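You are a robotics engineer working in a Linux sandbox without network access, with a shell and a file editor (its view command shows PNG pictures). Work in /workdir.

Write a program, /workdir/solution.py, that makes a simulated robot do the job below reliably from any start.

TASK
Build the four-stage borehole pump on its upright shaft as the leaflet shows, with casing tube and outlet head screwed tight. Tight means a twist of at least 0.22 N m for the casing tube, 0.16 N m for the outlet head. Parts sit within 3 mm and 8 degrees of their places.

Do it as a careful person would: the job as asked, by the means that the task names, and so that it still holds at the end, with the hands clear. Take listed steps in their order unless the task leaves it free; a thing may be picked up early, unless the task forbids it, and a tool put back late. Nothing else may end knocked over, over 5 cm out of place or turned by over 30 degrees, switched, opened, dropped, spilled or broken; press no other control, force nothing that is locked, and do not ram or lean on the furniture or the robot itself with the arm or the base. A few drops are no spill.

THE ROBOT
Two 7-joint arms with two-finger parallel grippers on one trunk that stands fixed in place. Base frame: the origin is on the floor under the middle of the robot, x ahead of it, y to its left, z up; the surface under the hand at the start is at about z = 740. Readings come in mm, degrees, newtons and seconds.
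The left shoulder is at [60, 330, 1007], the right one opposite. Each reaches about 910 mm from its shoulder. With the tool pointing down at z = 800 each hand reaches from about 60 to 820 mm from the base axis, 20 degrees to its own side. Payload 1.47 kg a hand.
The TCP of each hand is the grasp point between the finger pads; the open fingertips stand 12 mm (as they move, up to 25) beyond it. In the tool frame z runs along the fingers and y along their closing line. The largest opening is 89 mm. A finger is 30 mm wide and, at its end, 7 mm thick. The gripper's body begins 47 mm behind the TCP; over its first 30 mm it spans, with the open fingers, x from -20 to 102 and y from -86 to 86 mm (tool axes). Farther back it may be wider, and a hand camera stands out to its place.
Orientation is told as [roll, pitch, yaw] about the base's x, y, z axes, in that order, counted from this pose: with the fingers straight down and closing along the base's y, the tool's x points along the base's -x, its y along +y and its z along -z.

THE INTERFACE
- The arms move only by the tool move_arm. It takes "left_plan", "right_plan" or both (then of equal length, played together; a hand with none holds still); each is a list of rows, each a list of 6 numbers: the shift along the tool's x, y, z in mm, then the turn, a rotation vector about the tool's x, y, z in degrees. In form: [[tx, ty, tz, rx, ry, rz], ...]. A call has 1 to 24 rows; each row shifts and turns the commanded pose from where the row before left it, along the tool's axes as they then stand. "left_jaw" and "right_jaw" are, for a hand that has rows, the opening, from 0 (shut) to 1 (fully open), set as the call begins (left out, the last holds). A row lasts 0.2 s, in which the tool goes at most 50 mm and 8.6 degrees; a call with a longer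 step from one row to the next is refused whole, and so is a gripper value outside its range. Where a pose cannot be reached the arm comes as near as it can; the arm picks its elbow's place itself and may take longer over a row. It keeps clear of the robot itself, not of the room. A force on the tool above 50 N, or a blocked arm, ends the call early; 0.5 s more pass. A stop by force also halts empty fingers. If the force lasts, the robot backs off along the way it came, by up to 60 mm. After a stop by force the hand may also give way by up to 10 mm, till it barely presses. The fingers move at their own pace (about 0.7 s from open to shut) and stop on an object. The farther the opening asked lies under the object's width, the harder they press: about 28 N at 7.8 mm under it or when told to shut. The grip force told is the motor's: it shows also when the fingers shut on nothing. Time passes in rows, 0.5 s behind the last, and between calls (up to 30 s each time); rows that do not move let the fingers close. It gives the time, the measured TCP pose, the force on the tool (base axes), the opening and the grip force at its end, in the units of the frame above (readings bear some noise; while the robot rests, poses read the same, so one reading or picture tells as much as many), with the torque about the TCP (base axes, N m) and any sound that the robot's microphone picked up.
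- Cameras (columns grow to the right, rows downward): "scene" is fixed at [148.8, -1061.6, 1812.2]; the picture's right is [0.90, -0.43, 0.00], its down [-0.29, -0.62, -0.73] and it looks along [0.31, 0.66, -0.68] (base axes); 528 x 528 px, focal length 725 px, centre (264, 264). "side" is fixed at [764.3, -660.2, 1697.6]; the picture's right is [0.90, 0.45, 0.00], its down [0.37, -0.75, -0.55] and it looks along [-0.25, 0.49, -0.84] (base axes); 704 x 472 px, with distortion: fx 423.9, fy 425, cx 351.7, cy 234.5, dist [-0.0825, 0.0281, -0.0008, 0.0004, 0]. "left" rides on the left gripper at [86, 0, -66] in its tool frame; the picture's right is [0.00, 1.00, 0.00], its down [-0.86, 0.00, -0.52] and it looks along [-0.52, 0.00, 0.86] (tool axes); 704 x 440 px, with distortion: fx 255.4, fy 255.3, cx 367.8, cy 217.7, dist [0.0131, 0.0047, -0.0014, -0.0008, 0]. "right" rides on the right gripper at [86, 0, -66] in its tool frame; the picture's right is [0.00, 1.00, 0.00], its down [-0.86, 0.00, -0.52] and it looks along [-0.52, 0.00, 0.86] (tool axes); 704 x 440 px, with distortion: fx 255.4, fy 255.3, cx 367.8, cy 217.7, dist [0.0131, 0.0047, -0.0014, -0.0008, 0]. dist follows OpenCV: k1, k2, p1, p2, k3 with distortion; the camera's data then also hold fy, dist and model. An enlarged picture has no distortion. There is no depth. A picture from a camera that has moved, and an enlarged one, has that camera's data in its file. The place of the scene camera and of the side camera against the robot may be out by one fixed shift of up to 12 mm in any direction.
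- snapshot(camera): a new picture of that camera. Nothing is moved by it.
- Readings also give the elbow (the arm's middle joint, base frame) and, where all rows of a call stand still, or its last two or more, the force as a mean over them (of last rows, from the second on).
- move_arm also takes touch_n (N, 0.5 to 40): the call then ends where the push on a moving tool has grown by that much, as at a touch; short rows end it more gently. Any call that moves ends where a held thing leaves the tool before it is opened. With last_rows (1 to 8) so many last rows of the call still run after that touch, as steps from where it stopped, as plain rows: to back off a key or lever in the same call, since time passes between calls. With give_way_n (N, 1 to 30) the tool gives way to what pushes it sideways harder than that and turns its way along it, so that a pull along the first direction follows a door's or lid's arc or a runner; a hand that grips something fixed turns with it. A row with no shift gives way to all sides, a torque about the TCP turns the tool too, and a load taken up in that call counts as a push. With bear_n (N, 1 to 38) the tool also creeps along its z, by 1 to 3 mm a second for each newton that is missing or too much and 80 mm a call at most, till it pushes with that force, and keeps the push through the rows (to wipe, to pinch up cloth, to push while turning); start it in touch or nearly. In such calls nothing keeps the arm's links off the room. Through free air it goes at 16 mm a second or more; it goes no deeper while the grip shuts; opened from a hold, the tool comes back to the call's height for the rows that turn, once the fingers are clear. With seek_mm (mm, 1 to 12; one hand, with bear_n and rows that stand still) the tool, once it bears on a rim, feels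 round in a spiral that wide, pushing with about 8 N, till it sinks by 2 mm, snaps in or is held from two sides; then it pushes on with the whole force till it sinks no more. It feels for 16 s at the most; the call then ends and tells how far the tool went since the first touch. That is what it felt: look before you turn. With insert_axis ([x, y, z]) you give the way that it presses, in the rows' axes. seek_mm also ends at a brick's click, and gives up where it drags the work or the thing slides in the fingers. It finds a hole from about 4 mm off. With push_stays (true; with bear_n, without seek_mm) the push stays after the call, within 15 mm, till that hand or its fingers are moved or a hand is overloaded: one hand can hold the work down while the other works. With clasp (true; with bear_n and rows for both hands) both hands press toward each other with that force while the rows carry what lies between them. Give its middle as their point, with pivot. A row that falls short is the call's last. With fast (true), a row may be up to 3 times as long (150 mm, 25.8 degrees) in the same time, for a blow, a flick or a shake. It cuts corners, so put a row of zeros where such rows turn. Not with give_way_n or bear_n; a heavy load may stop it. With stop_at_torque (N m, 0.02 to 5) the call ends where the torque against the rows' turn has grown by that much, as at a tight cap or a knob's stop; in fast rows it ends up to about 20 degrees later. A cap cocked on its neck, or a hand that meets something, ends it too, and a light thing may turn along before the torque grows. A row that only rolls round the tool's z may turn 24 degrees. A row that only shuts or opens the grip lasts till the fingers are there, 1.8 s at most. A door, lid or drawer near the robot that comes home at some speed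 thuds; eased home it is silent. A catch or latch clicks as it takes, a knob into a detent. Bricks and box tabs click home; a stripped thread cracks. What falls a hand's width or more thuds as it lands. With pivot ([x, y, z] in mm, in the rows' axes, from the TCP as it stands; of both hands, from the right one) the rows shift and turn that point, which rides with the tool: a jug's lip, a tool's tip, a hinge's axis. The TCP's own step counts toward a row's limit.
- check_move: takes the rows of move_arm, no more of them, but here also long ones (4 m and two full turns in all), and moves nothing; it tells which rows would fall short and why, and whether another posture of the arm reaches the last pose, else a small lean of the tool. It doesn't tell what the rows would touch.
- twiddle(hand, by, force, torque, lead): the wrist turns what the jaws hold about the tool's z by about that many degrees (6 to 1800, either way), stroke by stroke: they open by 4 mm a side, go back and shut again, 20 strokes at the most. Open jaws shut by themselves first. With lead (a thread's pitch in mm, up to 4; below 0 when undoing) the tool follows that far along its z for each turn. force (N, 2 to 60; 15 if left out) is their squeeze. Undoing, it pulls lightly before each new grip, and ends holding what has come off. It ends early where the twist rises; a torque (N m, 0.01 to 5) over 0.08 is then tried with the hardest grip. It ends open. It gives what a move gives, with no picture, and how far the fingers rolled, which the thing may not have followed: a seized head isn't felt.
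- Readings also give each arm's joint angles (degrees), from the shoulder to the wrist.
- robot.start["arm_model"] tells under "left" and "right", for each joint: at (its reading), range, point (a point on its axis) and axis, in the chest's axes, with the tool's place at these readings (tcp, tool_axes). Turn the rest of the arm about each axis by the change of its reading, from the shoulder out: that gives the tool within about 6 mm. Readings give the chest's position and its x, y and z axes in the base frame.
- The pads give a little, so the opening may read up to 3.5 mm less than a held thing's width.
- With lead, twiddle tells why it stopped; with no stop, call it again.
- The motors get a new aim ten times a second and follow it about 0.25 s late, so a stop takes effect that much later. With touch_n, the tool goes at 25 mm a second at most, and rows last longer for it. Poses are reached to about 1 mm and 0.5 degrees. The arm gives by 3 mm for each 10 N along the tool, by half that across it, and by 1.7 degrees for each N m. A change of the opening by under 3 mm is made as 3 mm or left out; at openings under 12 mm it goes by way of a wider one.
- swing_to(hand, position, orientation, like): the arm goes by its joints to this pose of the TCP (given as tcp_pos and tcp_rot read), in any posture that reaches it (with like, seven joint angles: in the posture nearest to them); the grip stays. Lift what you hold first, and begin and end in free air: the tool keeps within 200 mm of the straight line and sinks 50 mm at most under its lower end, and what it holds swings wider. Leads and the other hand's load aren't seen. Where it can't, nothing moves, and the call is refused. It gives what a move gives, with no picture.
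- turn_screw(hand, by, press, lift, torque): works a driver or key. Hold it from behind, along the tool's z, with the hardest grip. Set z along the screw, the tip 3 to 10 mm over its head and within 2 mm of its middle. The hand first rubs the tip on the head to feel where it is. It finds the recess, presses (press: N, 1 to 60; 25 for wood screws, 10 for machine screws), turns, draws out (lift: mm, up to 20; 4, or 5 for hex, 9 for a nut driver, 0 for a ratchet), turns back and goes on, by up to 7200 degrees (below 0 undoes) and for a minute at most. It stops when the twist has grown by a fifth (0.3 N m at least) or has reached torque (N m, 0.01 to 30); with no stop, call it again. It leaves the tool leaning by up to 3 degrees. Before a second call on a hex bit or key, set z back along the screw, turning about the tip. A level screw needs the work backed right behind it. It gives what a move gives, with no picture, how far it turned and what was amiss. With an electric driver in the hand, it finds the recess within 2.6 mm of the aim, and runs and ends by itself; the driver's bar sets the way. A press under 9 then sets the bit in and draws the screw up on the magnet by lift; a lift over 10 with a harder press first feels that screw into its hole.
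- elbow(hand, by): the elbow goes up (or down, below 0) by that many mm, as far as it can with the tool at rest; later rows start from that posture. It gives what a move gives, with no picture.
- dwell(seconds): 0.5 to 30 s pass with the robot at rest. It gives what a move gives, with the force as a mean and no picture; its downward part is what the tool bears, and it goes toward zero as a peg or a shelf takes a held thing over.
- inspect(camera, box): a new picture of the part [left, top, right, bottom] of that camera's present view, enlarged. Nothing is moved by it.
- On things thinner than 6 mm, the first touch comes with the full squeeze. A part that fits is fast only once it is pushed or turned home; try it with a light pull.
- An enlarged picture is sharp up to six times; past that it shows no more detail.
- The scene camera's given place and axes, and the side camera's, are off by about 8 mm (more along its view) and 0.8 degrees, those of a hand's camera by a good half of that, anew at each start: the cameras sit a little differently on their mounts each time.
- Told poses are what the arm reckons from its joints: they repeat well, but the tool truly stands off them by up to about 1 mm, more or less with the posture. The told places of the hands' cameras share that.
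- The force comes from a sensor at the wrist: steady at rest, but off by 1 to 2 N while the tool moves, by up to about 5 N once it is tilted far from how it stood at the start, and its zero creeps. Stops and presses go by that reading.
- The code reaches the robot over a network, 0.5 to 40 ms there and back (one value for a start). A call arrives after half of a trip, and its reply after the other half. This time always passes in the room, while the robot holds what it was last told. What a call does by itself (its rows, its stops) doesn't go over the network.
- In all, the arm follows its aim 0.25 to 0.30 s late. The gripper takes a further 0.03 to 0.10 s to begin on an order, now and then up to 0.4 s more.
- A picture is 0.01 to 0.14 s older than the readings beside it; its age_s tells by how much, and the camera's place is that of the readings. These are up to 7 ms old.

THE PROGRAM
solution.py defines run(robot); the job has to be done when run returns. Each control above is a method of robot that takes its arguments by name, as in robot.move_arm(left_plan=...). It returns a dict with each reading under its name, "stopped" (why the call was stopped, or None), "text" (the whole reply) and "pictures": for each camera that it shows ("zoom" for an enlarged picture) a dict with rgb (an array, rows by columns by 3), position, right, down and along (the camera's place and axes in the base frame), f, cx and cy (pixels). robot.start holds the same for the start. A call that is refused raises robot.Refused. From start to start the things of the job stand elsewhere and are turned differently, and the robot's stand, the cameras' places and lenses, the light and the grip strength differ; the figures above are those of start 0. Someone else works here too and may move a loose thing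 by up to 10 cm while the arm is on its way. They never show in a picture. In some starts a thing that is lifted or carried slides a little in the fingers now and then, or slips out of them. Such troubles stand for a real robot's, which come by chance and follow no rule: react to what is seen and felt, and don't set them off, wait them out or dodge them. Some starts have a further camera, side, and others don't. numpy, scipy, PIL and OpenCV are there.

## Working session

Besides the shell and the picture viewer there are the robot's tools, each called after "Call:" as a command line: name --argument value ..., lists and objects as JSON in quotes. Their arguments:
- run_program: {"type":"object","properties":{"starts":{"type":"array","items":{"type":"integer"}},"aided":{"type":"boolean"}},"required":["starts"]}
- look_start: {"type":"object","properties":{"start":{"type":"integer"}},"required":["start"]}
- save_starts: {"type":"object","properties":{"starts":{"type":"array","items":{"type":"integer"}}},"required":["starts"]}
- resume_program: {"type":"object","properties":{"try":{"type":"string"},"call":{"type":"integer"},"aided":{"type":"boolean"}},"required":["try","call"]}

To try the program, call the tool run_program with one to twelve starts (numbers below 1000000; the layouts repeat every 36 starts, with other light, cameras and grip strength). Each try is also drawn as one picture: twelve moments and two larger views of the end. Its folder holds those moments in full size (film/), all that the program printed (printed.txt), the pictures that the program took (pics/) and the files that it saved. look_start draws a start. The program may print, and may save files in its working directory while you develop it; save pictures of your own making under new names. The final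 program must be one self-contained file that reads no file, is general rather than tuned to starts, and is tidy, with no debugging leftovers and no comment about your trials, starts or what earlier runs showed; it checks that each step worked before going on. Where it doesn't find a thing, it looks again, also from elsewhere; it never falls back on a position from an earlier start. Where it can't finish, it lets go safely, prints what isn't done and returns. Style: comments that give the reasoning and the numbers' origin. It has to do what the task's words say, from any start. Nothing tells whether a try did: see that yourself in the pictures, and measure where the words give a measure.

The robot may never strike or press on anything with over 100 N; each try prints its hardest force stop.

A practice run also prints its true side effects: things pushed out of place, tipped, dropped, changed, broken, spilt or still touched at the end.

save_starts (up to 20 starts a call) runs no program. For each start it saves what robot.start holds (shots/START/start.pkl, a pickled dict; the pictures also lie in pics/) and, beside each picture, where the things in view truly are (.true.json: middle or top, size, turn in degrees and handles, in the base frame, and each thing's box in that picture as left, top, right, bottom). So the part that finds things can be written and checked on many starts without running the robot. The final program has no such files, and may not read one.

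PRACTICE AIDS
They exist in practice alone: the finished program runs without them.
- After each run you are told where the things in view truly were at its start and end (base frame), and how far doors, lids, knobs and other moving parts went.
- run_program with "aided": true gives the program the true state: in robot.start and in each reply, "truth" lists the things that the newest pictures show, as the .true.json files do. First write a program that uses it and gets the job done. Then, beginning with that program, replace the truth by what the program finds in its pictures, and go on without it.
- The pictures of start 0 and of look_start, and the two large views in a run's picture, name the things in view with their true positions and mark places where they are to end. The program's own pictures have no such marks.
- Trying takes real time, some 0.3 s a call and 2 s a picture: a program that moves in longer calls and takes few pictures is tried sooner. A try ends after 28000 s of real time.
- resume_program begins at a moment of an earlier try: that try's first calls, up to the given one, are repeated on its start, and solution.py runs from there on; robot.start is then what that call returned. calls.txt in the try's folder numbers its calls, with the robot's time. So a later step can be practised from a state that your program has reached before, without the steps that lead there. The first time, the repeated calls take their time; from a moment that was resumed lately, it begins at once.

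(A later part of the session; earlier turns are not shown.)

```bash
cd /workdir; cat src/18_find.py src/20_chain.py src/25_room.py src/30_hand.py
```

```text
# -------------------------------------------------------------- finding things

def within(colours, ranges):
    return ((colours > np.array(ranges)[:, 0]) & (colours < np.array(ranges)[:, 1])).all(-1)


def colour_at(view, points):
    return np.median(colour(sample(view.tone, view.project(points)[None])[0]), 0)


def ring_places(view, rings, floor):
    """Feet of whatever shows rings of the size of the clearest of these, at their height."""
    height = rings[0][1]
    covered = view.on_plane(np.array([[0, 0], [1, 0], [0, 1], [1, 1]]) * view.size, floor + height)[:, :2]
    low, high = np.maximum(covered.min(0), FIELD[0]), np.minimum(covered.max(0), FIELD[1])
    if (high - low).min() < 20:
        return []
    tone, seen = view.plan(low, high - low, floor + height)
    slopes = edge_tensor(tone)
    slopes *= (seen / (slopes[..., 2] + FAINT_EDGE ** 2))[..., None]
    y, x = np.mgrid[-32:33, -32:33]
    pattern = sum(np.exp(-2 * (np.hypot(x, y) - r) ** 2) / r for r, z in rings if abs(z - height) < 1)
    pattern, twice = pattern / pattern.sum(), 2 * np.arctan2(y, x)
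    score = (cv2.filter2D(slopes[..., 0], -1, pattern * np.cos(twice))
             + cv2.filter2D(slopes[..., 1], -1, pattern * np.sin(twice)))
    rows, columns = np.nonzero((score > 0.4) & (score == maximum_filter(score, 15)))
    return [at_height(low + place, floor) for place in zip(columns, rows)]


def likeness(view, thing):
    """How well the view shows this part standing there: about 0.7 to 1 for the real one."""
    if not all(within(colour_at(view, thing.foot + circle(r, z)), ranges) for r, z, ranges in thing.kind.bands):
        return 0.0
    return on_edges(view, *round_outline(thing.rings())(thing.foot[None], view), view.slopes).mean()


def confirm(views, thing):
    """Put the part at its best place near there, and score it by the two best views of the place:
    a ring at another height fits in one view only, and in the others something may hide the part."""
    views = [view for view in views if view.shows(thing.foot + circle(*thing.rings()[0], 8)).all()] or views
    thing.foot, _ = fit(views, round_outline(thing.rings()), thing.foot, (1.5, 1.5, 0), 1)
    thing.score = np.mean(sorted(likeness(view, thing) for view in views)[-2:])


def find_standing(views, kinds, floor=BENCH):
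    """The parts that stand, upright or upside down, on the bench or the plate in these views."""
    sightings = []
    for kind, view in itertools.product(kinds, views):
        for rings, axis in ((kind.rings, UP), (kind.underside, -UP)):
            for foot in ring_places(view, rings, floor) if rings else ():
                thing, ground = Thing(kind, foot, axis), colour_at(view, foot + circle(kind.radius + 7, 0))
                # What is round it tells a part from a picture on the leaflet.
                if (kind is BASE or within(ground, WOOD) or within(ground, SLATE)) and likeness(view, thing) > 0.5:
                    confirm(views, thing)
                    sightings.append(thing)
    things = []
    # Large parts go first, since their hubs and holes can look like small parts.
    for sighting in sorted(sightings, key=lambda s: (s.kind.radius < 10, -s.score)):
        if sighting.score > 0.55 and all(
                np.linalg.norm(sighting.foot - other.foot) > sighting.kind.radius + other.kind.radius - 6
                for other in things if other.kind is not BASE):
            things.append(sighting)
    return things


def colour_map(views, ranges, z=BENCH):
    """On a map of the field with 2 mm cells, the share of the views that show this colour."""
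    plans = [view.plan(FIELD[0], (FIELD[1] - FIELD[0]) / 2, z, 2.0) for view in views]
    votes = sum(within(colour(tone), ranges) & seen for tone, seen in plans)
    return votes / np.maximum(sum(seen for _, seen in plans), 1)


def patches(mask, fill, least):
    """The connected patches of such a map as lists of points, the largest first. Gaps under
    `fill` mm are closed, and what is narrower than `least` mm is left out."""
    mask = mask.astype(np.uint8)
    for operation, size in ((cv2.MORPH_CLOSE, fill), (cv2.MORPH_OPEN, least)):
        mask = cv2.morphologyEx(mask, operation, cv2.getStructuringElement(cv2.MORPH_ELLIPSE, (int(size / 4) * 2 + 1,) * 2))
    count, labels = cv2.connectedComponents(mask)
    return sorted((FIELD[0] + 2.0 * np.argwhere(labels.T == label) for label in range(1, count)), key=len, reverse=True)


def find_leaflet(views, axis):
    """The middle of the leaflet's foot and the heading in which it leans away, or None. It stands
    behind the pump. On a map of the bench, its paper begins along its foot in every view."""
    paper = FIELD[0] + 2.0 * np.argwhere(colour_map(views, WHITE).T > 0.3)
    paper = paper[paper[:, 0] > axis[0]]

    def sharpest_start(heading):
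        depths = np.sort(paper @ level(heading)[:2])
        lines = np.arange(axis[0], FIELD[1, 0], 1.0)
        before, at, behind = (np.searchsorted(depths, lines + offset) for offset in (-10, 0, 10))
        rise = behind - 2 * at + before
        return rise.max(), lines[rise.argmax()], heading
    cells, depth, heading = max(sharpest_start(heading) for heading in np.arange(-30.0, 30.0, 0.5))
    if 4 * cells < 10 * LEAFLET_WIDTH / 3:
        return None
    # The margin along the foot bears no print, and so shows the whole width.
    along = paper[np.abs(paper @ level(heading)[:2] - depth - 6) < 4] @ level(heading + 90)[:2]
    middle = max(np.arange(-400.0, 400.0, 2), key=lambda middle: np.sum(np.abs(along - middle) < LEAFLET_WIDTH / 2))
    note("  leaflet", cells)
    return depth * level(heading) + middle * level(heading + 90) + BENCH * UP, heading


def find_plate(views, axis):
    """Blocks for the pump's square plate, which is turned as its four white bolts are."""
    ring = axis + circle(71, 8, 360)
    white = sum(within(colour(sample(view.tone, view.project(ring)[None])[0]), WHITE) * view.shows(ring) for view in views)
    diagonal = np.angle(white @ np.exp(4j * np.radians(np.arange(360))), deg=True) / 4
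    return [block(axis, PLATE_HEIGHT, 0, PLATE_WIDTH, PLATE_WIDTH, diagonal + 45)] + [
        block(axis + 71 * level(diagonal + quarter), 9, 6) for quarter in (0, 90, 180, 270)]


def find_trays(views):
    """Blocks for red things that are much larger than the spider."""
    boxes = [cv2.minAreaRect(points.astype(np.float32))
             for points in patches(colour_map(views, RED, BENCH + 20) > 0.5, 20, 70)]
    return [block(middle, 35, 3, *size, heading) for middle, size, heading in boxes]


def find_lying(views, kind, room):
    """The likeliest fallen part of this kind, or None. Patches of its colour say about where;
    its edges say the rest. `room` holds the other things, which may have the same colour."""
    votes = colour_map(views, kind.side, BENCH + 1.3 * kind.reach(-kind.toppled(0.0)[2]))
    feet = [at_height(points.mean(0), BENCH) for points in patches(votes > 0.45, 6, min(kind.height, kind.radius) // 2)]
    things, reach = [], max(kind.radius / 2, 6)
    for foot in [foot for foot in feet if room.gaps(foot + 6 * UP, 0) > 3][:8]:
        showing = [view for view in views if view.shows(foot + circle(kind.radius, kind.radius, 8)).any()]
        rough, _ = max((fit(showing, lying_outline(kind), (*foot, heading), (reach, reach, 0, 15), 2)
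                        for heading in range(0, 180 if kind.ends_alike() else 360, 30)), key=lambda result: result[1])
        things.append(fit_lying(showing, kind, rough[:3], rough[3], reach / 3))
    note("  lying", kind.name, len(feet), *[np.r_[t.foot[:2], bearing(t.axis), t.score] for t in sorted(things, key=lambda t: -t.score)[:5]])
    return max((thing for thing in things if thing.score > 0.48), key=lambda thing: thing.score, default=None)


def fit_lying(views, kind, foot, heading, reach):
    """A fallen part, within `reach` of there and turned so little that its outline stays as near."""
    swing = min(15, np.degrees(reach / np.hypot(kind.radius, kind.height / 2)))
    values, score = fit(views, lying_outline(kind), (*foot, heading), (reach, reach, 0, swing))
    return Thing(kind, values[:3], kind.toppled(values[3]), score, not kind.ends_alike())


# ---------------------------------------------------------------- kinematics

WRIST_TO_TCP = 247.0


class Chain:
    """One arm's kinematics, for many postures at once; used to choose postures and check room."""

    def __init__(self, model, chest, side):
        self.side = side                      # +1 for the left arm, -1 for the right one
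        self.home = np.array(model["at"])
        self.limits = np.array(model["range"])
        self.points = np.array(model["point"]) + chest
        self.axes = unit(np.array(model["axis"]))
        self.tcp = np.array(model["tcp"]) + chest
        self.tool = Rotation.from_matrix(np.array(model["tool_axes"]).T).as_matrix()
        self.shoulder = self.points[0]

    def forward(self, joints):
        """TCP, tool axes, and each joint's point and axis, for rows of joint angles."""
        n = len(joints)
        rot, shift = np.tile(np.eye(3), (n, 1, 1)), np.zeros((n, 3))
        points, axes = np.empty((n, 7, 3)), np.empty((n, 7, 3))
        for i in range(7):
            points[:, i], axes[:, i] = rot @ self.points[i] + shift, rot @ self.axes[i]
            rot = rot @ turn(np.outer(joints[:, i] - self.home[i], self.axes[i]))
            shift = points[:, i] - rot @ self.points[i]
        return rot @ self.tcp + shift, rot @ self.tool, points, axes

    def solve(self, tcp, tool, near=None):
        """Postures for rows of poses, and which of them are reached with room to spare.

        Of all postures that reach a pose, this takes the one with the elbow up and the wrist
        least twisted, or with `near` the one next to that posture."""
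        tcp, tool = np.reshape(tcp, (-1, 3)), np.reshape(tool, (-1, 3, 3))
        if near is None:
            azimuth = bearing(tcp - WRIST_TO_TCP * tool[:, :, 2] - self.shoulder)
            twist = wrap(bearing(tool[:, :, 1]) + 90 - azimuth)
            joints = np.tile([0.0, 15, 0, 110, 0, 45, 0], (len(tcp), 1))
            joints[:, 0], joints[:, 6] = -self.side * azimuth, self.side * twist
            liked, weight = np.zeros(7), np.array([0, 0, 1, 0, 0.5, 0, 0.05])
        else:
            joints = np.array(np.broadcast_to(near, (len(tcp), 7)), float)
            liked, weight = joints.copy(), np.full(7, 0.3)
        for step in range(40):
            p, rot, points, axes = self.forward(joints)
            # Lengths count in units of 200 mm, so that they weigh about as much as radians.
            miss = np.c_[(tcp - p) / 200, np.radians(turn_of(tool @ rot.transpose(0, 2, 1)))]
            jac = np.concatenate([np.cross(axes, p[:, None] - points) / 200, axes], 2)
            inverse = jac @ np.linalg.inv(jac.transpose(0, 2, 1) @ jac + 2e-3 * np.eye(6))
            pull = np.radians(liked - joints)[..., None] * weight[:, None] * (step < 30)
            move = (inverse @ (miss[..., None] - jac.transpose(0, 2, 1) @ pull) + pull)[..., 0]
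            move /= np.maximum(1, np.abs(move).max(1, keepdims=True) / 0.3)
            joints = np.clip(joints + np.degrees(move), *self.limits.T)
        spare = np.minimum(joints - self.limits[:, 0], self.limits[:, 1] - joints).min(1)
        # The arm is fully stretched with joint 4 at 23 degrees.
        return joints, (np.abs(miss).max(1) < 0.005) & (spare > 10) & (joints[:, 3] > 40)


# ----------------------------------------------------------------- clearance

FULL_OPENING = 88.8
FINGER_HALF_WIDTH = 15.0
BODY_RADIUS = 80.0      # of the arms and their pedestals, with the margin that the robot keeps from itself


def finger_reach(opening):
    """How far the fingertips stand beyond the TCP. The fingers ride on 55 mm links that are
    upright at 20 mm opening, which gives the stated 12 mm when open and 25 mm at most."""
    return 25 - 54.8 + np.sqrt(54.8 ** 2 - (opening / 2 - 10) ** 2)


def hand_balls(opening):
    """Balls (x, y, z, radius in the tool's frame) that wrap the hand; the fingers' come first."""
    tip, pad = finger_reach(opening), opening / 2
    finger = [(x, pad + 3.5, tip - 4, 4.5) for x in (-11, -4, 4, 11)]
    finger += [(x, pad + 6, tip - back, 7.5) for x in (-8, 8) for back in (14, 28)]
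    link = [(0, pad + 12, tip - 46, 12), (0, 44 + opening / 3, -43 - opening / 4.5, 15)]
    body = [(0, y, -68, 23) for y in (-32, 0, 32)] + [(0, y, -100, 29) for y in (-24, 24)]
    body += [(20, y, -59, 15) for y in (-14, 0, 14)]                    # the palm's front edge
    body += [(0, 0, -135, 42), (0, 0, -185, 45), (0, 0, -240, 50)]
    body += [(-38, 0, -95, 27), (90, 0, -75, 20), (62, 0, -97, 12)]     # back box, camera, its stick
    return np.array([(x, s * y, z, r) for x, y, z, r in finger + link for s in (1, -1)] + body)


FINGER_BALLS = 16


def block(foot, height, radius=0.0, length=0.0, width=0.0, heading=0.0):
    """An upright obstacle: a rectangle with `radius` added all round, or just a round post."""
    return np.array(foot[:2]), BENCH + height, radius, np.array([length, width]) / 2, turn(heading * UP)[:2, :2]


class Room:
    """What is in a hand's way: blocks, the leaning leaflet and the robot's own body."""

    def __init__(self, blocks, leaflet=None, body=()):
        self.blocks = blocks
        self.leaflet = leaflet                # middle of its foot, and the heading away from the robot
        self.body = body                      # middles of balls

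    def gaps(self, centres, radii):
        """Each ball's distance from the nearest thing, the bench top aside."""
        gap = np.full(centres.shape[:-1], 500.0)
        for middle, top, radius, half, axes in self.blocks:
            beside = np.linalg.norm(np.maximum(np.abs((centres[..., :2] - middle) @ axes) - half, 0), axis=-1) - radius
            above = centres[..., 2] - top
            outside = np.hypot(np.maximum(beside, 0), np.maximum(above, 0))
            gap = np.minimum(gap, outside + np.minimum(np.maximum(beside, above), 0))
        if len(self.body):
            gap = np.minimum(gap, cdist(centres.reshape(-1, 3), self.body).min(1).reshape(gap.shape) - BODY_RADIUS)
        if self.leaflet is not None:
            foot, heading = self.leaflet
            back, along = (centres - foot) @ level(heading), (centres - foot) @ level(heading + 90)
            up, lean = centres[..., 2] - BENCH, np.radians(LEAFLET_LEAN)
            faces = np.stack([up * np.sin(lean) - back * np.cos(lean),
                              np.abs(along) - LEAFLET_WIDTH / 2, up - LEAFLET_HEIGHT])
            gap = np.minimum(gap, faces.max(0))
        return gap - radii


# -------------------------------------------------------------------- motion

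HAND_AT_ZERO = np.diag([-1.0, 1.0, -1.0])     # tool axes at roll = pitch = yaw = 0
CAMERA_ON_TOOL = np.array([86.0, 0.0, -66.0])
CAMERA_LOOK = np.array([-0.5176, 0.0, 0.8556])
STILL = [[0.0] * 6]
TOUCH = 6.0                                   # N; well over the 2 N that the sensor is off in motion
OUT_OF_REACH = 1000.0                         # as a cost


@dataclass
class Grip:
    """A part in the fingers; its foot and its directions are in the tool's frame."""
    kind: Kind
    width: float
    foot: np.ndarray
    axis: np.ndarray
    upward: np.ndarray = None                 # what is to point up as it is set down, if not its axis
    flats: np.ndarray = None                  # the way that one flat of an impeller's bore faces

    def bottom(self, tool):
        """From the TCP to the point under the part's middle that is level with its lowest one."""
        axis = tool @ self.axis
        return tool @ self.foot + self.kind.height / 2 * axis - self.kind.reach(-axis[2]) * UP

    def balls(self):
        end = min(15.0, self.kind.height / 2)
        return np.array([[*(self.foot + height * self.axis), np.hypot(self.kind.radius, end)]
                         for height in np.linspace(end, self.kind.height - end, 5)])


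def posture_cost(joints):
    """Grows as the elbow folds up or stretches out, and as the wrist twists or straightens: a
    straight wrist has to spin round for small moves."""
    elbow, forearm, wrist, roll = joints[:, 3:].T
    return ((np.maximum(elbow - 140, 0) / 10) ** 2 + (np.maximum(60 - elbow, 0) / 15) ** 2
            + (forearm / 110) ** 4 + (roll / 110) ** 4 + (np.maximum(35 - np.abs(wrist), 0) / 8) ** 2)


def shortage(gaps):
    """Cost of the gaps at fingers, hand and arm; steep where one is much less than wanted."""
    return sum(30 * (np.maximum(wanted - gap, 0) / wanted) ** 2 for gap, wanted in zip(gaps, (7, 16, 30)))


class Hand:
    """One arm with its gripper and camera."""

    def __init__(self, robot, name):
        self.robot, self.name = robot, name
        self.side = 1 if name == "left" else -1
        start = robot.start
        self.chain = Chain(start["arm_model"][name], np.array(start["chest position"]), self.side)
        self.camera = start["pictures"][name]
        self.mount = np.zeros(6)              # the camera's error on its mount, see find_mount()
        self.wood = None                      # the bench's colour, known once it is calibrated
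        self.grip = None
        self.parking = np.array([380.0, self.side * 450.0, 1100.0]), attitude(self.side * 20, 15)
        self.read(start)
        self.aim = self.tcp, self.tool        # the commanded pose, from which rows count

    def read(self, reply):
        def told(key):
            return np.array(reply[f"{self.name}_{key}"], float)
        self.tcp, self.joints = told("tcp_pos"), told("joint angles")
        self.tool = Rotation.from_euler("xyz", told("tcp_rot"), degrees=True).as_matrix() @ HAND_AT_ZERO
        self.force, self.torque = told("contact_force"), told("ft_torque")
        self.opening = float(told("grip_width"))
        self.stopped = reply["stopped"]
        if self.stopped:
            self.aim = self.tcp, self.tool
        if self.grip and self.opening < self.grip.width - 4:
            note("LOST", self.name, self.tcp, self.opening)
            self.grip = None
            raise Setback("it slipped out of the fingers")

    def foot(self):
        """Where the foot of the part in the fingers is."""
        return self.tcp + self.tool @ self.grip.foot

    def bottom(self):
        return self.tcp + self.grip.bottom(self.tool)

    # ---- moves along straight lines

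    def rows(self, rows, opening=None, **options):
        if opening is not None:
            options[self.name + "_jaw"] = float(np.clip(opening / FULL_OPENING, 0, 1))
        reply = self.robot.move_arm(**{self.name + "_plan": rows}, **options)
        note_move("rows", self, reply, len(rows), options)
        self.read(reply)

    def line(self, tcp, tool=None, **options):
        """Go straight towards a pose. Returns False where the move was stopped."""
        start, axes = self.aim
        tool = axes if tool is None else tool
        spin = turn_of(axes.T @ tool)
        count = int(max(1, np.ceil(np.linalg.norm(tcp - start) / 40), np.ceil(np.linalg.norm(spin) / 8)))
        rows = [[*((axes @ turn(spin * i / count)).T @ (tcp - start) / count).tolist(), *(spin / count).tolist()]
                for i in range(count)]
        self.aim = np.array(tcp, float), tool
        for first in range(0, count, 24):
            self.rows(rows[first:first + 24], **options)
            if self.stopped:
                return False
        return True

    def go(self, tcp, tool=None, within=1.2, **options):
        """Go straight to a pose through free air, and see that it is reached."""
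        tool = self.aim[1] if tool is None else tool
        for _ in range(3):
            if not self.line(tcp, tool, **options):
                raise Setback("the hand was stopped on its way")
            if np.linalg.norm(self.tcp - tcp) > within:
                self.rest()
            if np.linalg.norm(self.tcp - tcp) <= within:
                return
            # In awkward postures the arm falls short and says nothing; rows then count from there.
            self.aim = self.tcp, self.tool
        if np.linalg.norm(self.tcp - tcp) > 2 * within:
            raise Setback("the arm does not reach")

    def rise(self, height):
        if self.aim[0][2] < height:
            self.go(at_height(self.aim[0], height), within=4)

    def feel_down(self, depth):
        """Go down by so much at most; True where that ended at a touch."""
        return not self.line(self.aim[0] - depth * UP, touch_n=TOUCH)

    def jaws(self, opening):
        """Set the opening; opening the jaws lets go of what they hold."""
        if opening > self.opening:
            self.grip = None
        if abs(opening - self.opening) > 1:
            self.rows(STILL, opening)

    def take(self, grip):
        self.jaws(0)
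        note("  shut", self.opening)
        # The pads give by up to 3.5 mm. The head is an octagon, which they may meet across its corners.
        if not -3.5 < self.opening - grip.width < (4.5 if grip.kind is HEAD else 2):
            raise Setback("the fingers have not closed on it")
        self.grip = grip

    def rest(self):
        """Stand still for a steady force reading."""
        self.rows(STILL * 2)
        return self.force

    # ---- judging ways

    def pedestal(self):
        return np.linspace(at_height(self.chain.shoulder, BENCH), self.chain.shoulder, 6)

    def parked_arm(self):
        """Points along the arm, from the shoulder to the camera, as it stands when parked."""
        tcp, tool, points, _ = (value[0] for value in self.chain.forward(self.chain.solve(*self.parking)[0]))
        corners = np.array([*points[[0, 3, 4, 6]], tcp, tcp + tool @ CAMERA_ON_TOOL])
        return np.linspace(corners[:-1], corners[1:], 6).reshape(-1, 3)

    def clearance(self, room, joints, opening=None, grip=None):
        """For rows of postures: the least gap at the fingers, at the rest of the hand and at the arm."""
        tcp, tool, points, axes = self.chain.forward(np.reshape(joints, (-1, 7)))
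        balls = hand_balls(self.opening if opening is None else opening)
        centres = tcp[:, None] + balls[:, :3] @ tool.transpose(0, 2, 1)
        gaps = room.gaps(centres, balls[:, 3])
        body = slice(FINGER_BALLS, None)
        gaps[:, body] = np.minimum(gaps[:, body], centres[:, body, 2] - balls[body, 3] - BENCH)
        if grip:
            load = grip.balls()
            gaps = np.hstack([gaps, room.gaps(tcp[:, None] + load[:, :3] @ tool.transpose(0, 2, 1), load[:, 3])])
        # The forearm lies along joint 5's axis, 343 mm long, and is thickest at the wrist.
        wrist, elbow = points[:, 4], points[:, 3]
        along = axes[:, 4] * np.sign(np.sum(axes[:, 4] * (elbow - wrist), 1, keepdims=True))
        arm = np.stack([wrist + along * far for far in range(0, 350, 57)] + [elbow], 1)
        radii = np.array([62, 58, 52, 48, 48, 48, 48, 65])
        arm_gaps = np.minimum(room.gaps(arm, radii), arm[..., 2] - radii - BENCH)
        return gaps[:, :FINGER_BALLS].min(1), gaps[:, FINGER_BALLS:].min(1), arm_gaps.min(1)

    def carrying_costs(self, room, joints, grip, stops):
        """The worst cost met on straight lines from that posture through the stops, and that of the
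        last posture. Each stop is a pair of TCPs and tool axes, with a row for each way to be judged."""
        joints = np.tile(joints, (len(stops[0][0]), 1))
        tcp, tool = self.chain.forward(joints)[:2]
        worst = np.zeros(len(joints))
        for next_tcp, next_tool in stops:
            spin = turn_of(tool.transpose(0, 2, 1) @ next_tool)
            steps = 1 + int(max(np.linalg.norm(next_tcp - tcp, axis=1).max() / 60, np.linalg.norm(spin, axis=1).max() / 15))
            for share in np.arange(1, steps + 1) / steps:
                joints, reached = self.chain.solve(tcp + share * (next_tcp - tcp), tool @ turn(share * spin), joints)
                gaps = self.clearance(room, joints, grip.width, grip)
                cost = posture_cost(joints) + shortage(gaps) + OUT_OF_REACH * ~reached
                worst = np.maximum(worst, cost)
            tcp, tool = next_tcp, next_tool
        return worst + cost

    # ---- moves by the joints

    def swing(self, tcp, tool, joints):
        angles = Rotation.from_matrix(tool @ HAND_AT_ZERO).as_euler("xyz", degrees=True)
        reply = self.robot.swing_to(hand=self.name, position=tcp.tolist(), orientation=angles.tolist(),
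                                    like=joints.tolist())
        self.aim = tcp, tool
        note_move("swing", self, reply, np.abs(reply[self.name + "_joint angles"] - joints).max())
        self.read(reply)
        if self.stopped:
            raise Setback("the hand was stopped on its way")

    def travel(self, room, tcp, tool, joints=None):
        """Take the empty hand to a pose by a way that is clear: a swing, with a straight rise
        before it and a straight descent after it where that is needed.

        Swings also put the arm back into a chosen posture; in rows alone, elbow and wrist
        drift until a joint is at its limit."""
        tcp = np.array(tcp, float)
        if joints is None:
            joints = self.chain.solve(tcp, tool)[0][0]
        # A swing keeps clear of the robot itself, but a straight rise can run into the other arm.
        room, body = Room(room.blocks, room.leaflet), Room([], body=room.body)
        here, there = np.min(self.clearance(room, [self.joints, joints]), 0)
        if there < 0:
            raise Setback(f"the {self.name} hand has no room there")
        # The way should be 30 mm clear, or no tighter than its ends are.
        wanted = min(30.0, here - 3, there - 3)
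        for height in (0, 950, 1000, 1050, 1100, 1150):
            start, end = (at_height(point, max(point[2], height)) for point in (self.aim[0], tcp))
            first, last = self.chain.solve([start, end], [self.aim[1], tool], [self.joints, joints])[0]
            postures = np.linspace([self.joints, first, last], [first, last, joints], 25).reshape(-1, 7)
            lowest = self.chain.forward(postures)[0][:, 2].min()
            before, risen = np.min(self.clearance(body, [self.joints, first]), 0)
            if (np.min(self.clearance(room, postures)) < wanted or lowest < min(tcp[2], self.tcp[2]) - 15
                    or risen < min(before, 0) - 10):
                continue
            if start[2] > self.aim[0][2] and not self.line(start):
                raise Setback("the hand was stopped on its way")
            try:
                self.swing(end, tool, last)
            except self.robot.Refused as why:
                note("  refused", why, start, end)
                continue
            if end[2] > tcp[2]:
                self.go(tcp, within=4)
            return
        raise Setback(f"the {self.name} hand finds no clear way")

    # ---- pictures

    def pixels(self, points):
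        """Roughly where the camera now sees these points; the lens distorts little."""
        across = np.array([0.0, 1.0, 0.0])
        axes = self.tool @ np.column_stack([across, np.cross(CAMERA_LOOK, across), CAMERA_LOOK])
        local = (points - self.tcp - self.tool @ CAMERA_ON_TOOL) @ axes - self.mount[:3]
        return local[..., :2] / local[..., 2:] * self.camera["f"] + [self.camera["cx"], self.camera["cy"]]

    def picture(self, box):
        reply = self.robot.inspect(camera=self.name, box=[int(round(edge)) for edge in box])
        return reply["pictures"]["zoom"]

    def wide_picture(self):
        """The middle of the camera's view, down to the fingertips."""
        middle, tips = self.pixels(self.tcp + self.tool @ [FINGER_HALF_WIDTH, 0, finger_reach(self.opening)])
        return self.picture([middle - 220, 0, middle + 220, tips - 6])

    def close_up(self, point, radius):
        """An enlarged view that holds a ball of this radius round the point."""
        size = np.array(self.camera["rgb"].shape[1::-1])
        ray = unit(point - self.tcp - self.tool @ CAMERA_ON_TOOL)
        across = np.array([self.tool[:, 1], unit(np.cross(ray, self.tool[:, 1]))])
        pixels = self.pixels(point + radius * np.vstack([across, -across]))
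        # Beyond six times, enlarging shows no more.
        half = size / 2 * np.clip((np.ptp(pixels, axis=0) / size).max(), 1 / 6, 1)
        middle = np.clip((pixels.min(0) + pixels.max(0)) / 2, half, size - half)
        note("  picture", self.name, point, radius)
        return View(self.picture([*(middle - half), *(middle + half)]), self.mount, self.wood)

    def calibrate(self, pictures):
        """Learn the camera's mount and the bench's colour, if these pictures agree well enough."""
        wood = np.median(np.vstack([picture["rgb"].reshape(-1, 3) for picture in pictures]), 0)
        mount, error = find_mount([View(picture, np.zeros(6), wood) for picture in pictures])
        note("calibrated", self.name, mount, error, wood)
        if error < 0.6:
            self.mount, self.wood = mount, wood
```

```bash
cd /workdir; cat src/40_bench.py src/50_parts.py
```

```text
# ------------------------------------------------------------ the bench's map

# Places of the right hand's camera (x, y, z, heading, lean) for a look round; the left hand's are
# their mirror image. They see every spot twice or more, lie well above all that stands on the
# bench, and differ enough in heading, lean and height to tell the camera's mount.
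SURVEY = ((430, -420, 1130, -30, 10), (740, -400, 1120, -20, 16), (560, -300, 1060, 80, 16),
          (720, -150, 1120, 10, 22), (560, -80, 1180, -50, 25), (430, -150, 1130, 20, 16))
SECOND_SURVEY = ((400, -280, 1080, 10, 16), (600, -470, 1080, -40, 16), (800, -330, 1100, 0, 25),
                 (660, -250, 1060, 40, 16), (680, 0, 1080, 30, 22), (440, 0, 1080, 50, 16))


class Bench:
    """What is known of the things on the bench, kept up to date by looking."""

    def __init__(self, hands):
        self.hands = hands
        self.things = []                      # loose parts
        self.lifted = []                      # the last one that was lifted, as it stood
        self.stack = []                       # parts on the pump, as (kind, height of its foot)
        self.axis = None                      # foot of the pump's axis
        self.leaflet = None
        self.plate, self.trays = [], []       # blocks
        self.tried = []                       # hands and places of their wrists, in the step at hand

    def stack_top(self):
        return max(height + kind.height for kind, height in [(BASE, 0), *self.stack])

    def top(self):
        """Height of the tallest thing on the bench, the leaflet aside."""
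        return max(SHAFT_TOP, self.stack_top())

    def needed(self):
        """Kinds of the parts that should be loose on the bench."""
        return [kind for kind, _ in STEPS[len(self.stack):]]

    def other(self, hand):
        return self.hands[self.hands[0] is hand]

    def room(self, hand=None, without=None, pump=True):
        """The obstacles, with the robot's body as that hand meets it, if one is given.
        Until the pump is found, all the bench is taken to be as tall as its shaft."""
        if self.axis is None:
            return Room([block((0, 0), SHAFT_TOP, 2000)])
        # Other people's work, which is not mapped, begins about 700 mm to either side of the pump.
        blocks = self.trays + [block(self.axis + [200, side * 890, 0], 400, 0, 700, 400) for side in (1, -1)]
        for thing in self.things:
            shape = (0, thing.length(), 2 * thing.kind.radius, bearing(thing.axis)) if thing.lies() else (thing.kind.radius,)
            if thing is not without:
                blocks.append(block(thing.foot, thing.top(), *shape))
        if pump:
            blocks += [block(self.axis, 22, 35), block(self.axis, self.stack_top(), 30),
                       block(self.axis, SHAFT_TOP, SHAFT_RADIUS), *self.plate]
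        body = np.vstack([hand.pedestal(), self.other(hand).pedestal(), self.other(hand).parked_arm()]) if hand else ()
        return Room(blocks, self.leaflet, body)

    def repeats(self, hand, tcps, tools):
        """Cost of poses that are like one that has been tried in vain, so that a new try differs."""
        wrists = tcps - WRIST_TO_TCP * tools[..., 2]
        return sum(8.0 * (np.linalg.norm(wrists - wrist, axis=-1) < 90) for other, wrist in self.tried if other == hand.name)

    def record_try(self, hand, tcp, tool):
        self.tried.append((hand.name, tcp - WRIST_TO_TCP * tool[:, 2]))

    def park(self, hand):
        """Take the hand up and aside, out of the other one's way."""
        if np.linalg.norm(hand.tcp - hand.parking[0]) > 10:
            hand.travel(self.room(hand), *hand.parking)

    def call(self, hand, tcp, tool, joints=None):
        """Bring this hand, open, to a pose, with the other one out of its way."""
        self.park(self.other(hand))
        hand.jaws(FULL_OPENING)
        hand.travel(self.room(hand), tcp, tool, joints)

    def tour(self, hand, places):
        """Pictures from those of these places of the camera that the hand gets to."""
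        pictures = []
        for x, y, z, heading, lean in places:
            tool = attitude(-hand.side * heading, lean)
            try:
                self.call(hand, np.array([x, -hand.side * y, z]) - tool @ CAMERA_ON_TOOL, tool)
            except Setback as why:
                note("  tour", why)
                continue
            pictures.append(hand.wide_picture())
        return pictures

    def survey(self):
        """Map the bench; look from further places if one of the needed parts is not found."""
        pictures = {hand: [] for hand in self.hands}
        for places in (SURVEY, SECOND_SURVEY):
            for hand in self.hands:
                pictures[hand] += self.tour(hand, places)
                if hand.wood is None and pictures[hand]:
                    hand.calibrate(pictures[hand])
            if all(hand.wood is not None for hand in self.hands):
                self.draw_map([View(picture, hand.mount, hand.wood) for hand in self.hands for picture in pictures[hand]])
                if self.leaflet and not self.missing():
                    return
        if self.axis is None:
            raise Setback("the pump's base is not found")

    def missing(self):
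        return Counter(self.needed()) - Counter(thing.kind for thing in self.things)

    def draw_map(self, views):
        if self.axis is None:
            bases = find_standing(views, [BASE])
            if not bases:
                return
            self.axis = bases[0].foot
            self.plate = find_plate(views, self.axis)
        self.leaflet = find_leaflet(views, self.axis) or self.leaflet
        self.trays = find_trays(views)
        known, self.things = [thing for thing in self.lifted + self.things if thing.kind is TUBE and thing.sure], []
        self.add(find_standing(views, set(self.needed())))
        # What is still missing has been dropped, or is the tube.
        self.add(thing for thing in find_standing(views, set(self.missing()), BENCH + PLATE_HEIGHT)
                 if Room(self.plate).gaps(thing.foot, thing.kind.radius) < 0)
        for kind in self.missing().elements():
            self.add(filter(None, [find_lying(views, kind, self.room())]))
        # Which end of the tube is its top does not show, but is remembered unless it has turned much.
        for old, thing in itertools.product(known, self.things):
            along = old.axis @ thing.axis
            if thing.kind is TUBE and abs(along) > 0.7:
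                thing.axis, thing.sure = np.sign(along) * thing.axis, True
        note("MAP", self.axis, self.leaflet, [kind.name for kind in self.missing()])
        for t in self.things: note("   ", t.kind.name, t.foot, t.score, t.axis)

    def add(self, things):
        """Put on the map as many of these as are missing, the clearest first."""
        for thing in sorted(things, key=lambda thing: -thing.score):
            if (self.missing()[thing.kind] and np.linalg.norm(thing.foot - self.axis) > 28 + thing.kind.radius
                    and all(np.linalg.norm(thing.foot - other.foot) > other.kind.radius for other in self.things)):
                self.things.append(thing)
            else:  # dev
                note("  ignored", thing.kind.name, thing.foot, thing.score)

    def add_newcomers(self, view, near):
        """Add what this view shows near there in places that were free: someone may have moved a part."""
        room = self.room()
        newcomers = [thing for thing in find_standing([view], {thing.kind for thing in self.things} - {TUBE})
                     if np.linalg.norm(thing.foot - near) < 130 and room.gaps(thing.foot + UP, thing.kind.radius) > -3]
        for t in newcomers: note("  NEW", t.kind.name, t.foot, t.score)
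        self.things += newcomers
        return newcomers

    @staticmethod
    def free_spots(room, kind, near, count=5):
        """Places with room all round for a part and the fingers, spread out, the nearest first."""
        spots = np.array([[x, y, BENCH] for x in range(400, 720, 20) for y in range(-460, 461, 20)], float)
        gaps = room.gaps(spots + UP, kind.radius)
        spots = spots[gaps >= min(60, gaps.max())]
        chosen = []
        for spot in sorted(spots, key=lambda spot: np.linalg.norm(spot - near)):
            if all(np.linalg.norm(spot - other) > 110 for other in chosen):
                chosen.append(spot)
        return np.array(chosen[:count])


# ------------------------------------------------------------ planning a grasp

# With the fingers leaning by 44 degrees, the shaft passes in front of the palm, so that a part can
# be carried all the way home, and the hand's camera stands almost straight above the part.
LEAN = 44.0
FITTING_LEANS = LEAN, 40, 50
HEADROOM = 20.0                               # under a part as it is carried over the pump


@dataclass(frozen=True)
class Hold:
    """A way to take a part that is to be turned about the fingers' closing line."""
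    lean: float         # of the fingers as they take it
    end_lean: float     # and as they let it go
    pad: tuple          # the point of the pads that takes it: its x, and how far behind the tips
    place: float = 0    # on the part's axis: from the middle of its wall towards the end that is on top


# The tube is held as near its middle as the palm allows, so that it does not droop.
TUBE_UP = [Hold(lean, end_lean, (0, 12), place) for lean, end_lean, place
           in ((-22, 68, 15), (-12, 78, 15), (0, 90, 18), (30, -60, 15), (40, -50, 26))]
TUBE_DOWN = [Hold(lean, lean - 90, (0, 12), place) for lean, place in ((78, 15), (68, 15), (60, 21))]
# Beyond leans of 62 and -43 degrees the hand meets the bench. That is enough to take a ring past its
# tipping point; the head has to be laid on its side first.
RING_OVER = [Hold(62, -43, (-15, 2.3))]
RING_UP = [Hold(-30, 60, (-12, 2)), Hold(60, -30, (12, 2))]
BUSH_UP = [Hold(0, 60, (-11, 3))]
DISC_UP = [Hold(62, -38, (-3.5, 3)), Hold(-30, 62, (-3.5, 3))]
HEAD_UP = [Hold(62, -38, (-3, 6)), Hold(-30, 62, (-3, 6))]
HEAD_DOWN = [Hold(44, -27, (0, 8)), Hold(62, -9, (0, 8))]
# A fallen part that cannot be turned where it lies is first taken to a better spot.
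AS_IT_LIES = [Hold(0, 0, (0, 4))]


@dataclass
class Grasp:
    cost: float
    thing: Thing = None
    hand: Hand = None
    tool: np.ndarray = None
    offset: np.ndarray = None                 # of the TCP from the thing's foot
    opening: float = None
    joints: np.ndarray = None
    grip: Grip = None


def cheapest(grasps):
    return min(grasps, key=lambda grasp: grasp.cost, default=Grasp(OUT_OF_REACH))


def judge_poses(bench, room, hand, thing, offsets, tools, opening):
    """Costs of taking a thing from these poses, with the postures there and high above."""
    joints, reached = hand.chain.solve(thing.foot + offsets, tools)
    raised, also = hand.chain.solve(at_height(thing.foot, BENCH + bench.top() + HEADROOM) + offsets, tools, joints)
    gaps = hand.clearance(room, joints, opening)
    costs = np.max([posture_cost(joints + share * (raised - joints)) for share in (0, 0.5, 1)], 0)
    costs += shortage(gaps) + shortage(hand.clearance(room, raised, FULL_OPENING))
    costs += bench.repeats(hand, thing.foot + offsets, tools)
    costs[~reached | ~also | (np.min(gaps, 0) < 0)] = OUT_OF_REACH
    return costs, joints, raised


def upright_grasps(bench, thing, leans=FITTING_LEANS, lows=(0,), pump=True):
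    """For each hand and opening, the best way to take an upright part with one of these leans.
    The fingers go as low as they may on that kind, or down to one of `lows` if that is higher."""
    kind, grasps = thing.kind, []
    ways = np.meshgrid(np.arange(-180.0, 180, 7.5), leans, np.unique(np.maximum(lows, kind.low)))
    headings, leans, lows = (values.ravel() for values in ways)
    # The pads' lowest corners take it a little behind its middle, where their edges have risen
    # by 1.8 mm at most; higher up on a part they have no such room.
    tools = attitude(headings, leans)
    behind = np.where(lows > kind.low, 0, 1.8 / np.tan(np.radians(np.maximum(leans, 22))))
    offsets = np.outer(lows, UP) - behind[:, None] * level(headings) - tools @ [-FINGER_HALF_WIDTH, 0, finger_reach(kind.width)]
    for hand, play in itertools.product(bench.hands, (16, 9)):
        room = bench.room(hand, without=thing, pump=pump)
        costs, joints, _ = judge_poses(bench, room, hand, thing, offsets, tools, kind.width + play)
        costs += np.abs(leans - LEAN) / 8 + (16 - play) / 3 + lows - kind.low
        i = costs.argmin()
        grip = Grip(kind, kind.width, -offsets[i] @ tools[i], UP @ tools[i])
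        grasps.append(Grasp(costs[i], thing, hand, tools[i], offsets[i], kind.width + play, joints[i], grip))
    return grasps


def moving_grasps(bench, thing):
    """Ways to take a part that is only to be set down again. The fingers may then lean less, and
    may stay above the pump's plate."""
    if thing.upright():
        return upright_grasps(bench, thing, (LEAN, 31, 20, 12, 4), (0, PLATE_HEIGHT + 1.5))
    if thing.lies():
        holds = {TUBE: TUBE_UP, HEAD: HEAD_UP, IMPELLER: DISC_UP, POPPET: DISC_UP, SPACER: BUSH_UP, SLEEVE: BUSH_UP}
        return turning_grasps(bench, thing, holds.get(thing.kind, RING_UP) + AS_IT_LIES)
    return turning_grasps(bench, thing, {TUBE: TUBE_DOWN, HEAD: HEAD_DOWN}.get(thing.kind, RING_OVER))


def turning_grasps(bench, thing, holds):
    """Ways to take a part by these holds, each with the cost of then setting it down turned."""
    kind, grasps, width = thing.kind, [], 2 * thing.kind.radius
    headings = bearing(thing.axis) + np.array([0, 180]) if thing.lies() else np.arange(-180.0, 180, 15)
    wall = thing.middle() - thing.foot + (kind.wall().mean() - kind.height / 2) * thing.axis
    for hand, hold in itertools.product(bench.hands, holds):
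        room = bench.room(hand, without=thing)
        tools, upward = attitude(headings, np.full(len(headings), hold.lean)), UP @ attitude(0, hold.end_lean)
        # The end of the axis that is on top, for a part that lies once it has been turned.
        senses = np.sign((tools @ upward if thing.lies() else np.tile(UP, (len(tools), 1))) @ thing.axis)
        pad = [hold.pad[0], 0, finger_reach(width) - hold.pad[1]]
        offsets = wall + np.outer(hold.place * senses, thing.axis) - tools @ pad
        costs, joints, raised = judge_poses(bench, room, hand, thing, offsets, tools, width + 16)
        for i in np.argsort(costs)[:2]:
            if costs[i] >= OUT_OF_REACH:
                break
            axis = thing.axis @ tools[i] * (-1 if senses[i] < 0 and thing.lies() and not thing.sure else 1)
            if thing.lies() and axis @ upward < 0.3:
                costs[i] += 40                # it will have to be turned again
            middle = (thing.middle() - thing.foot - offsets[i]) @ tools[i]
            grip = Grip(kind, width, middle - kind.height / 2 * axis, axis, upward)
            cost = costs[i] + setting_plan(bench, room, hand, raised[i], grip)[0]
            grasps.append(Grasp(cost, thing, hand, tools[i], offsets[i], width + 16, joints[i], grip))
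    return grasps


def uprighted(tool, direction):
    """The tool's axes, turned by the least that makes this direction of the tool point up."""
    return Rotation.align_vectors([UP], [tool @ direction])[0].as_matrix() @ tool


def setting_plan(bench, room, hand, joints, grip):
    """The best way, from that posture, to set what the hand holds down on a free spot: its cost,
    the TCP at the touch, the height from which it comes down, and the tool's axes."""
    tcp, tool = (value[0] for value in hand.chain.forward(joints[None])[:2])
    tool = uprighted(tool, grip.axis if grip.upward is None else grip.upward)
    ways = itertools.product(bench.free_spots(room, grip.kind, tcp), (90.0, bench.top() + HEADROOM), range(-120, 121, 30))
    spots, heights, turns = (np.array(column) for column in zip(*ways))
    spins = turn(np.outer(turns, UP))
    ends, tools = spots - spins @ grip.bottom(tool), spins @ tool
    costs = hand.carrying_costs(room, joints, grip, [(ends + np.outer(heights, UP), tools), (ends, tools)])
    costs += np.linalg.norm(ends - tcp, axis=1) / 300 + np.abs(turns) / 100
    best = costs.argmin()
    return costs[best], ends[best], heights[best], tools[best]


# ------------------------------------------------------ picking up, setting down

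def locate(view, thing, reach):
    """Correct a thing's place by this view, which has to show it within `reach` of there."""
    if thing.lies():
        seen = fit_lying([view], thing.kind, thing.foot, bearing(thing.axis), reach)
        foot, score, there = seen.foot, seen.score, seen.score > 0.3
        note("  turned by", wrap(bearing(seen.axis) - bearing(thing.axis)))
    else:
        foot, score = fit([view], round_outline(thing.rings()), thing.foot, (reach, reach, 0))
        there = score > 0.5
    note("  located", foot - thing.foot, score, there)
    if not there:
        raise Setback("it is not where it was")
    thing.foot = foot


def approach(bench, grasp):
    """Bring the hand high over a part and look at it. Returns whether all is as mapped."""
    hand, thing = grasp.hand, grasp.thing
    note("TAKE", thing.kind.name, thing.foot, thing.axis, hand.name, "heading", bearing(grasp.tool[:, 1]) + 90, "lean", np.degrees(np.arcsin(grasp.tool[2, 0])), grasp.opening, grasp.cost)
    above = at_height(thing.foot, BENCH + bench.top() + HEADROOM) + grasp.offset
    bench.record_try(hand, thing.foot + grasp.offset, grasp.tool)
    bench.call(hand, above, grasp.tool, hand.chain.solve(above, grasp.tool, grasp.joints)[0][0])
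    view, upright = hand.close_up(thing.focus(), thing.extent() + 16), thing.upright()
    if thing.kind.underside and not thing.lies():
        # It may have been dropped, and from afar its two faces look much alike.
        faces = [replace(thing, axis=axis) for axis in (UP, -UP)]
        note("  faces", *[fit([view], round_outline(face.rings()), face.foot, (6, 6, 0))[1] for face in faces])
        thing.axis = max(faces, key=lambda face: fit([view], round_outline(face.rings()), face.foot, (6, 6, 0))[1]).axis
    locate(view, thing, 6)
    return not bench.add_newcomers(hand.close_up(thing.focus(), 110), thing.foot) and thing.upright() == upright


def pick_up(bench, grasp):
    """Take the part that the hand has approached, and lift it clear of all other things."""
    hand, thing, kind = grasp.hand, grasp.thing, grasp.thing.kind
    hand.go(thing.foot + grasp.offset + 75 * UP, within=4, opening=grasp.opening)
    if not thing.upright():
        # From lower down, the camera would see it at too flat an angle, or not at all.
        locate(hand.close_up(thing.focus(), thing.extent() + 25), thing, 4)
    # The last stretch is felt, from above the tallest loose thing.
    if not hand.line(thing.foot + grasp.offset, touch_n=TOUCH):
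        raise Setback("something is in the fingers' way")
    if thing.upright():
        view = hand.close_up(thing.focus(), kind.radius + 10)
        locate(view, thing, 4)
        if kind is IMPELLER:
            grasp.grip.flats = level(find_bore(view, thing.foot, 0, 30)) @ hand.tool
    if np.linalg.norm(thing.foot + grasp.offset - hand.tcp) > 1.2:
        hand.go(thing.foot + grasp.offset)
    hand.take(grasp.grip)
    # The jaws centre the part along their closing line.
    hand.grip.foot += (thing.foot + grasp.offset - hand.tcp) @ hand.tool * [1, 0, 1]
    bench.things.remove(thing)
    bench.lifted = [thing]
    hand.rise(BENCH + bench.top() + HEADROOM + grasp.offset[2])


def find_bore(view, foot, heading, reach):
    """The heading of one of the flats in an impeller's bore."""
    start = *(foot + IMPELLER.height * UP), heading
    (*_, heading), score = fit([view], polygon_outline(6, BORE_APOTHEM), start, (1, 1, 0, reach))
    note("  bore", heading - start[3], score)
    if score < 0.35:
        raise Setback("its bore does not show")
    return heading


def set_down(bench, hand):
    """Set what the hand holds down on a free spot of the bench. Returns whether it is known to
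    rest there as it was held, and has not been left to tip over."""
    grip = hand.grip
    cost, end, height, tool = setting_plan(bench, bench.room(hand), hand, hand.joints, grip)
    note("SET DOWN", grip.kind.name, cost, end + grip.bottom(tool), height, tool @ grip.axis)
    hand.go(end + height * UP, tool, within=4)
    hand.go(end + 70 * UP, within=4)
    if not hand.feel_down(85):
        raise Setback("it does not touch the bench")
    note("  stood", hand.bottom() - end - grip.bottom(tool))
    axis = hand.tool @ grip.axis
    rest = max((UP, -UP, grip.kind.toppled(bearing(axis))), key=lambda rest: rest @ axis)
    bench.things.append(Thing(grip.kind, at_height(hand.bottom(), BENCH), rest, sure=True))
    hand.jaws(FULL_OPENING)
    hand.rise(end[2] + 90)
    return axis @ rest > np.cos(np.radians(5))
```

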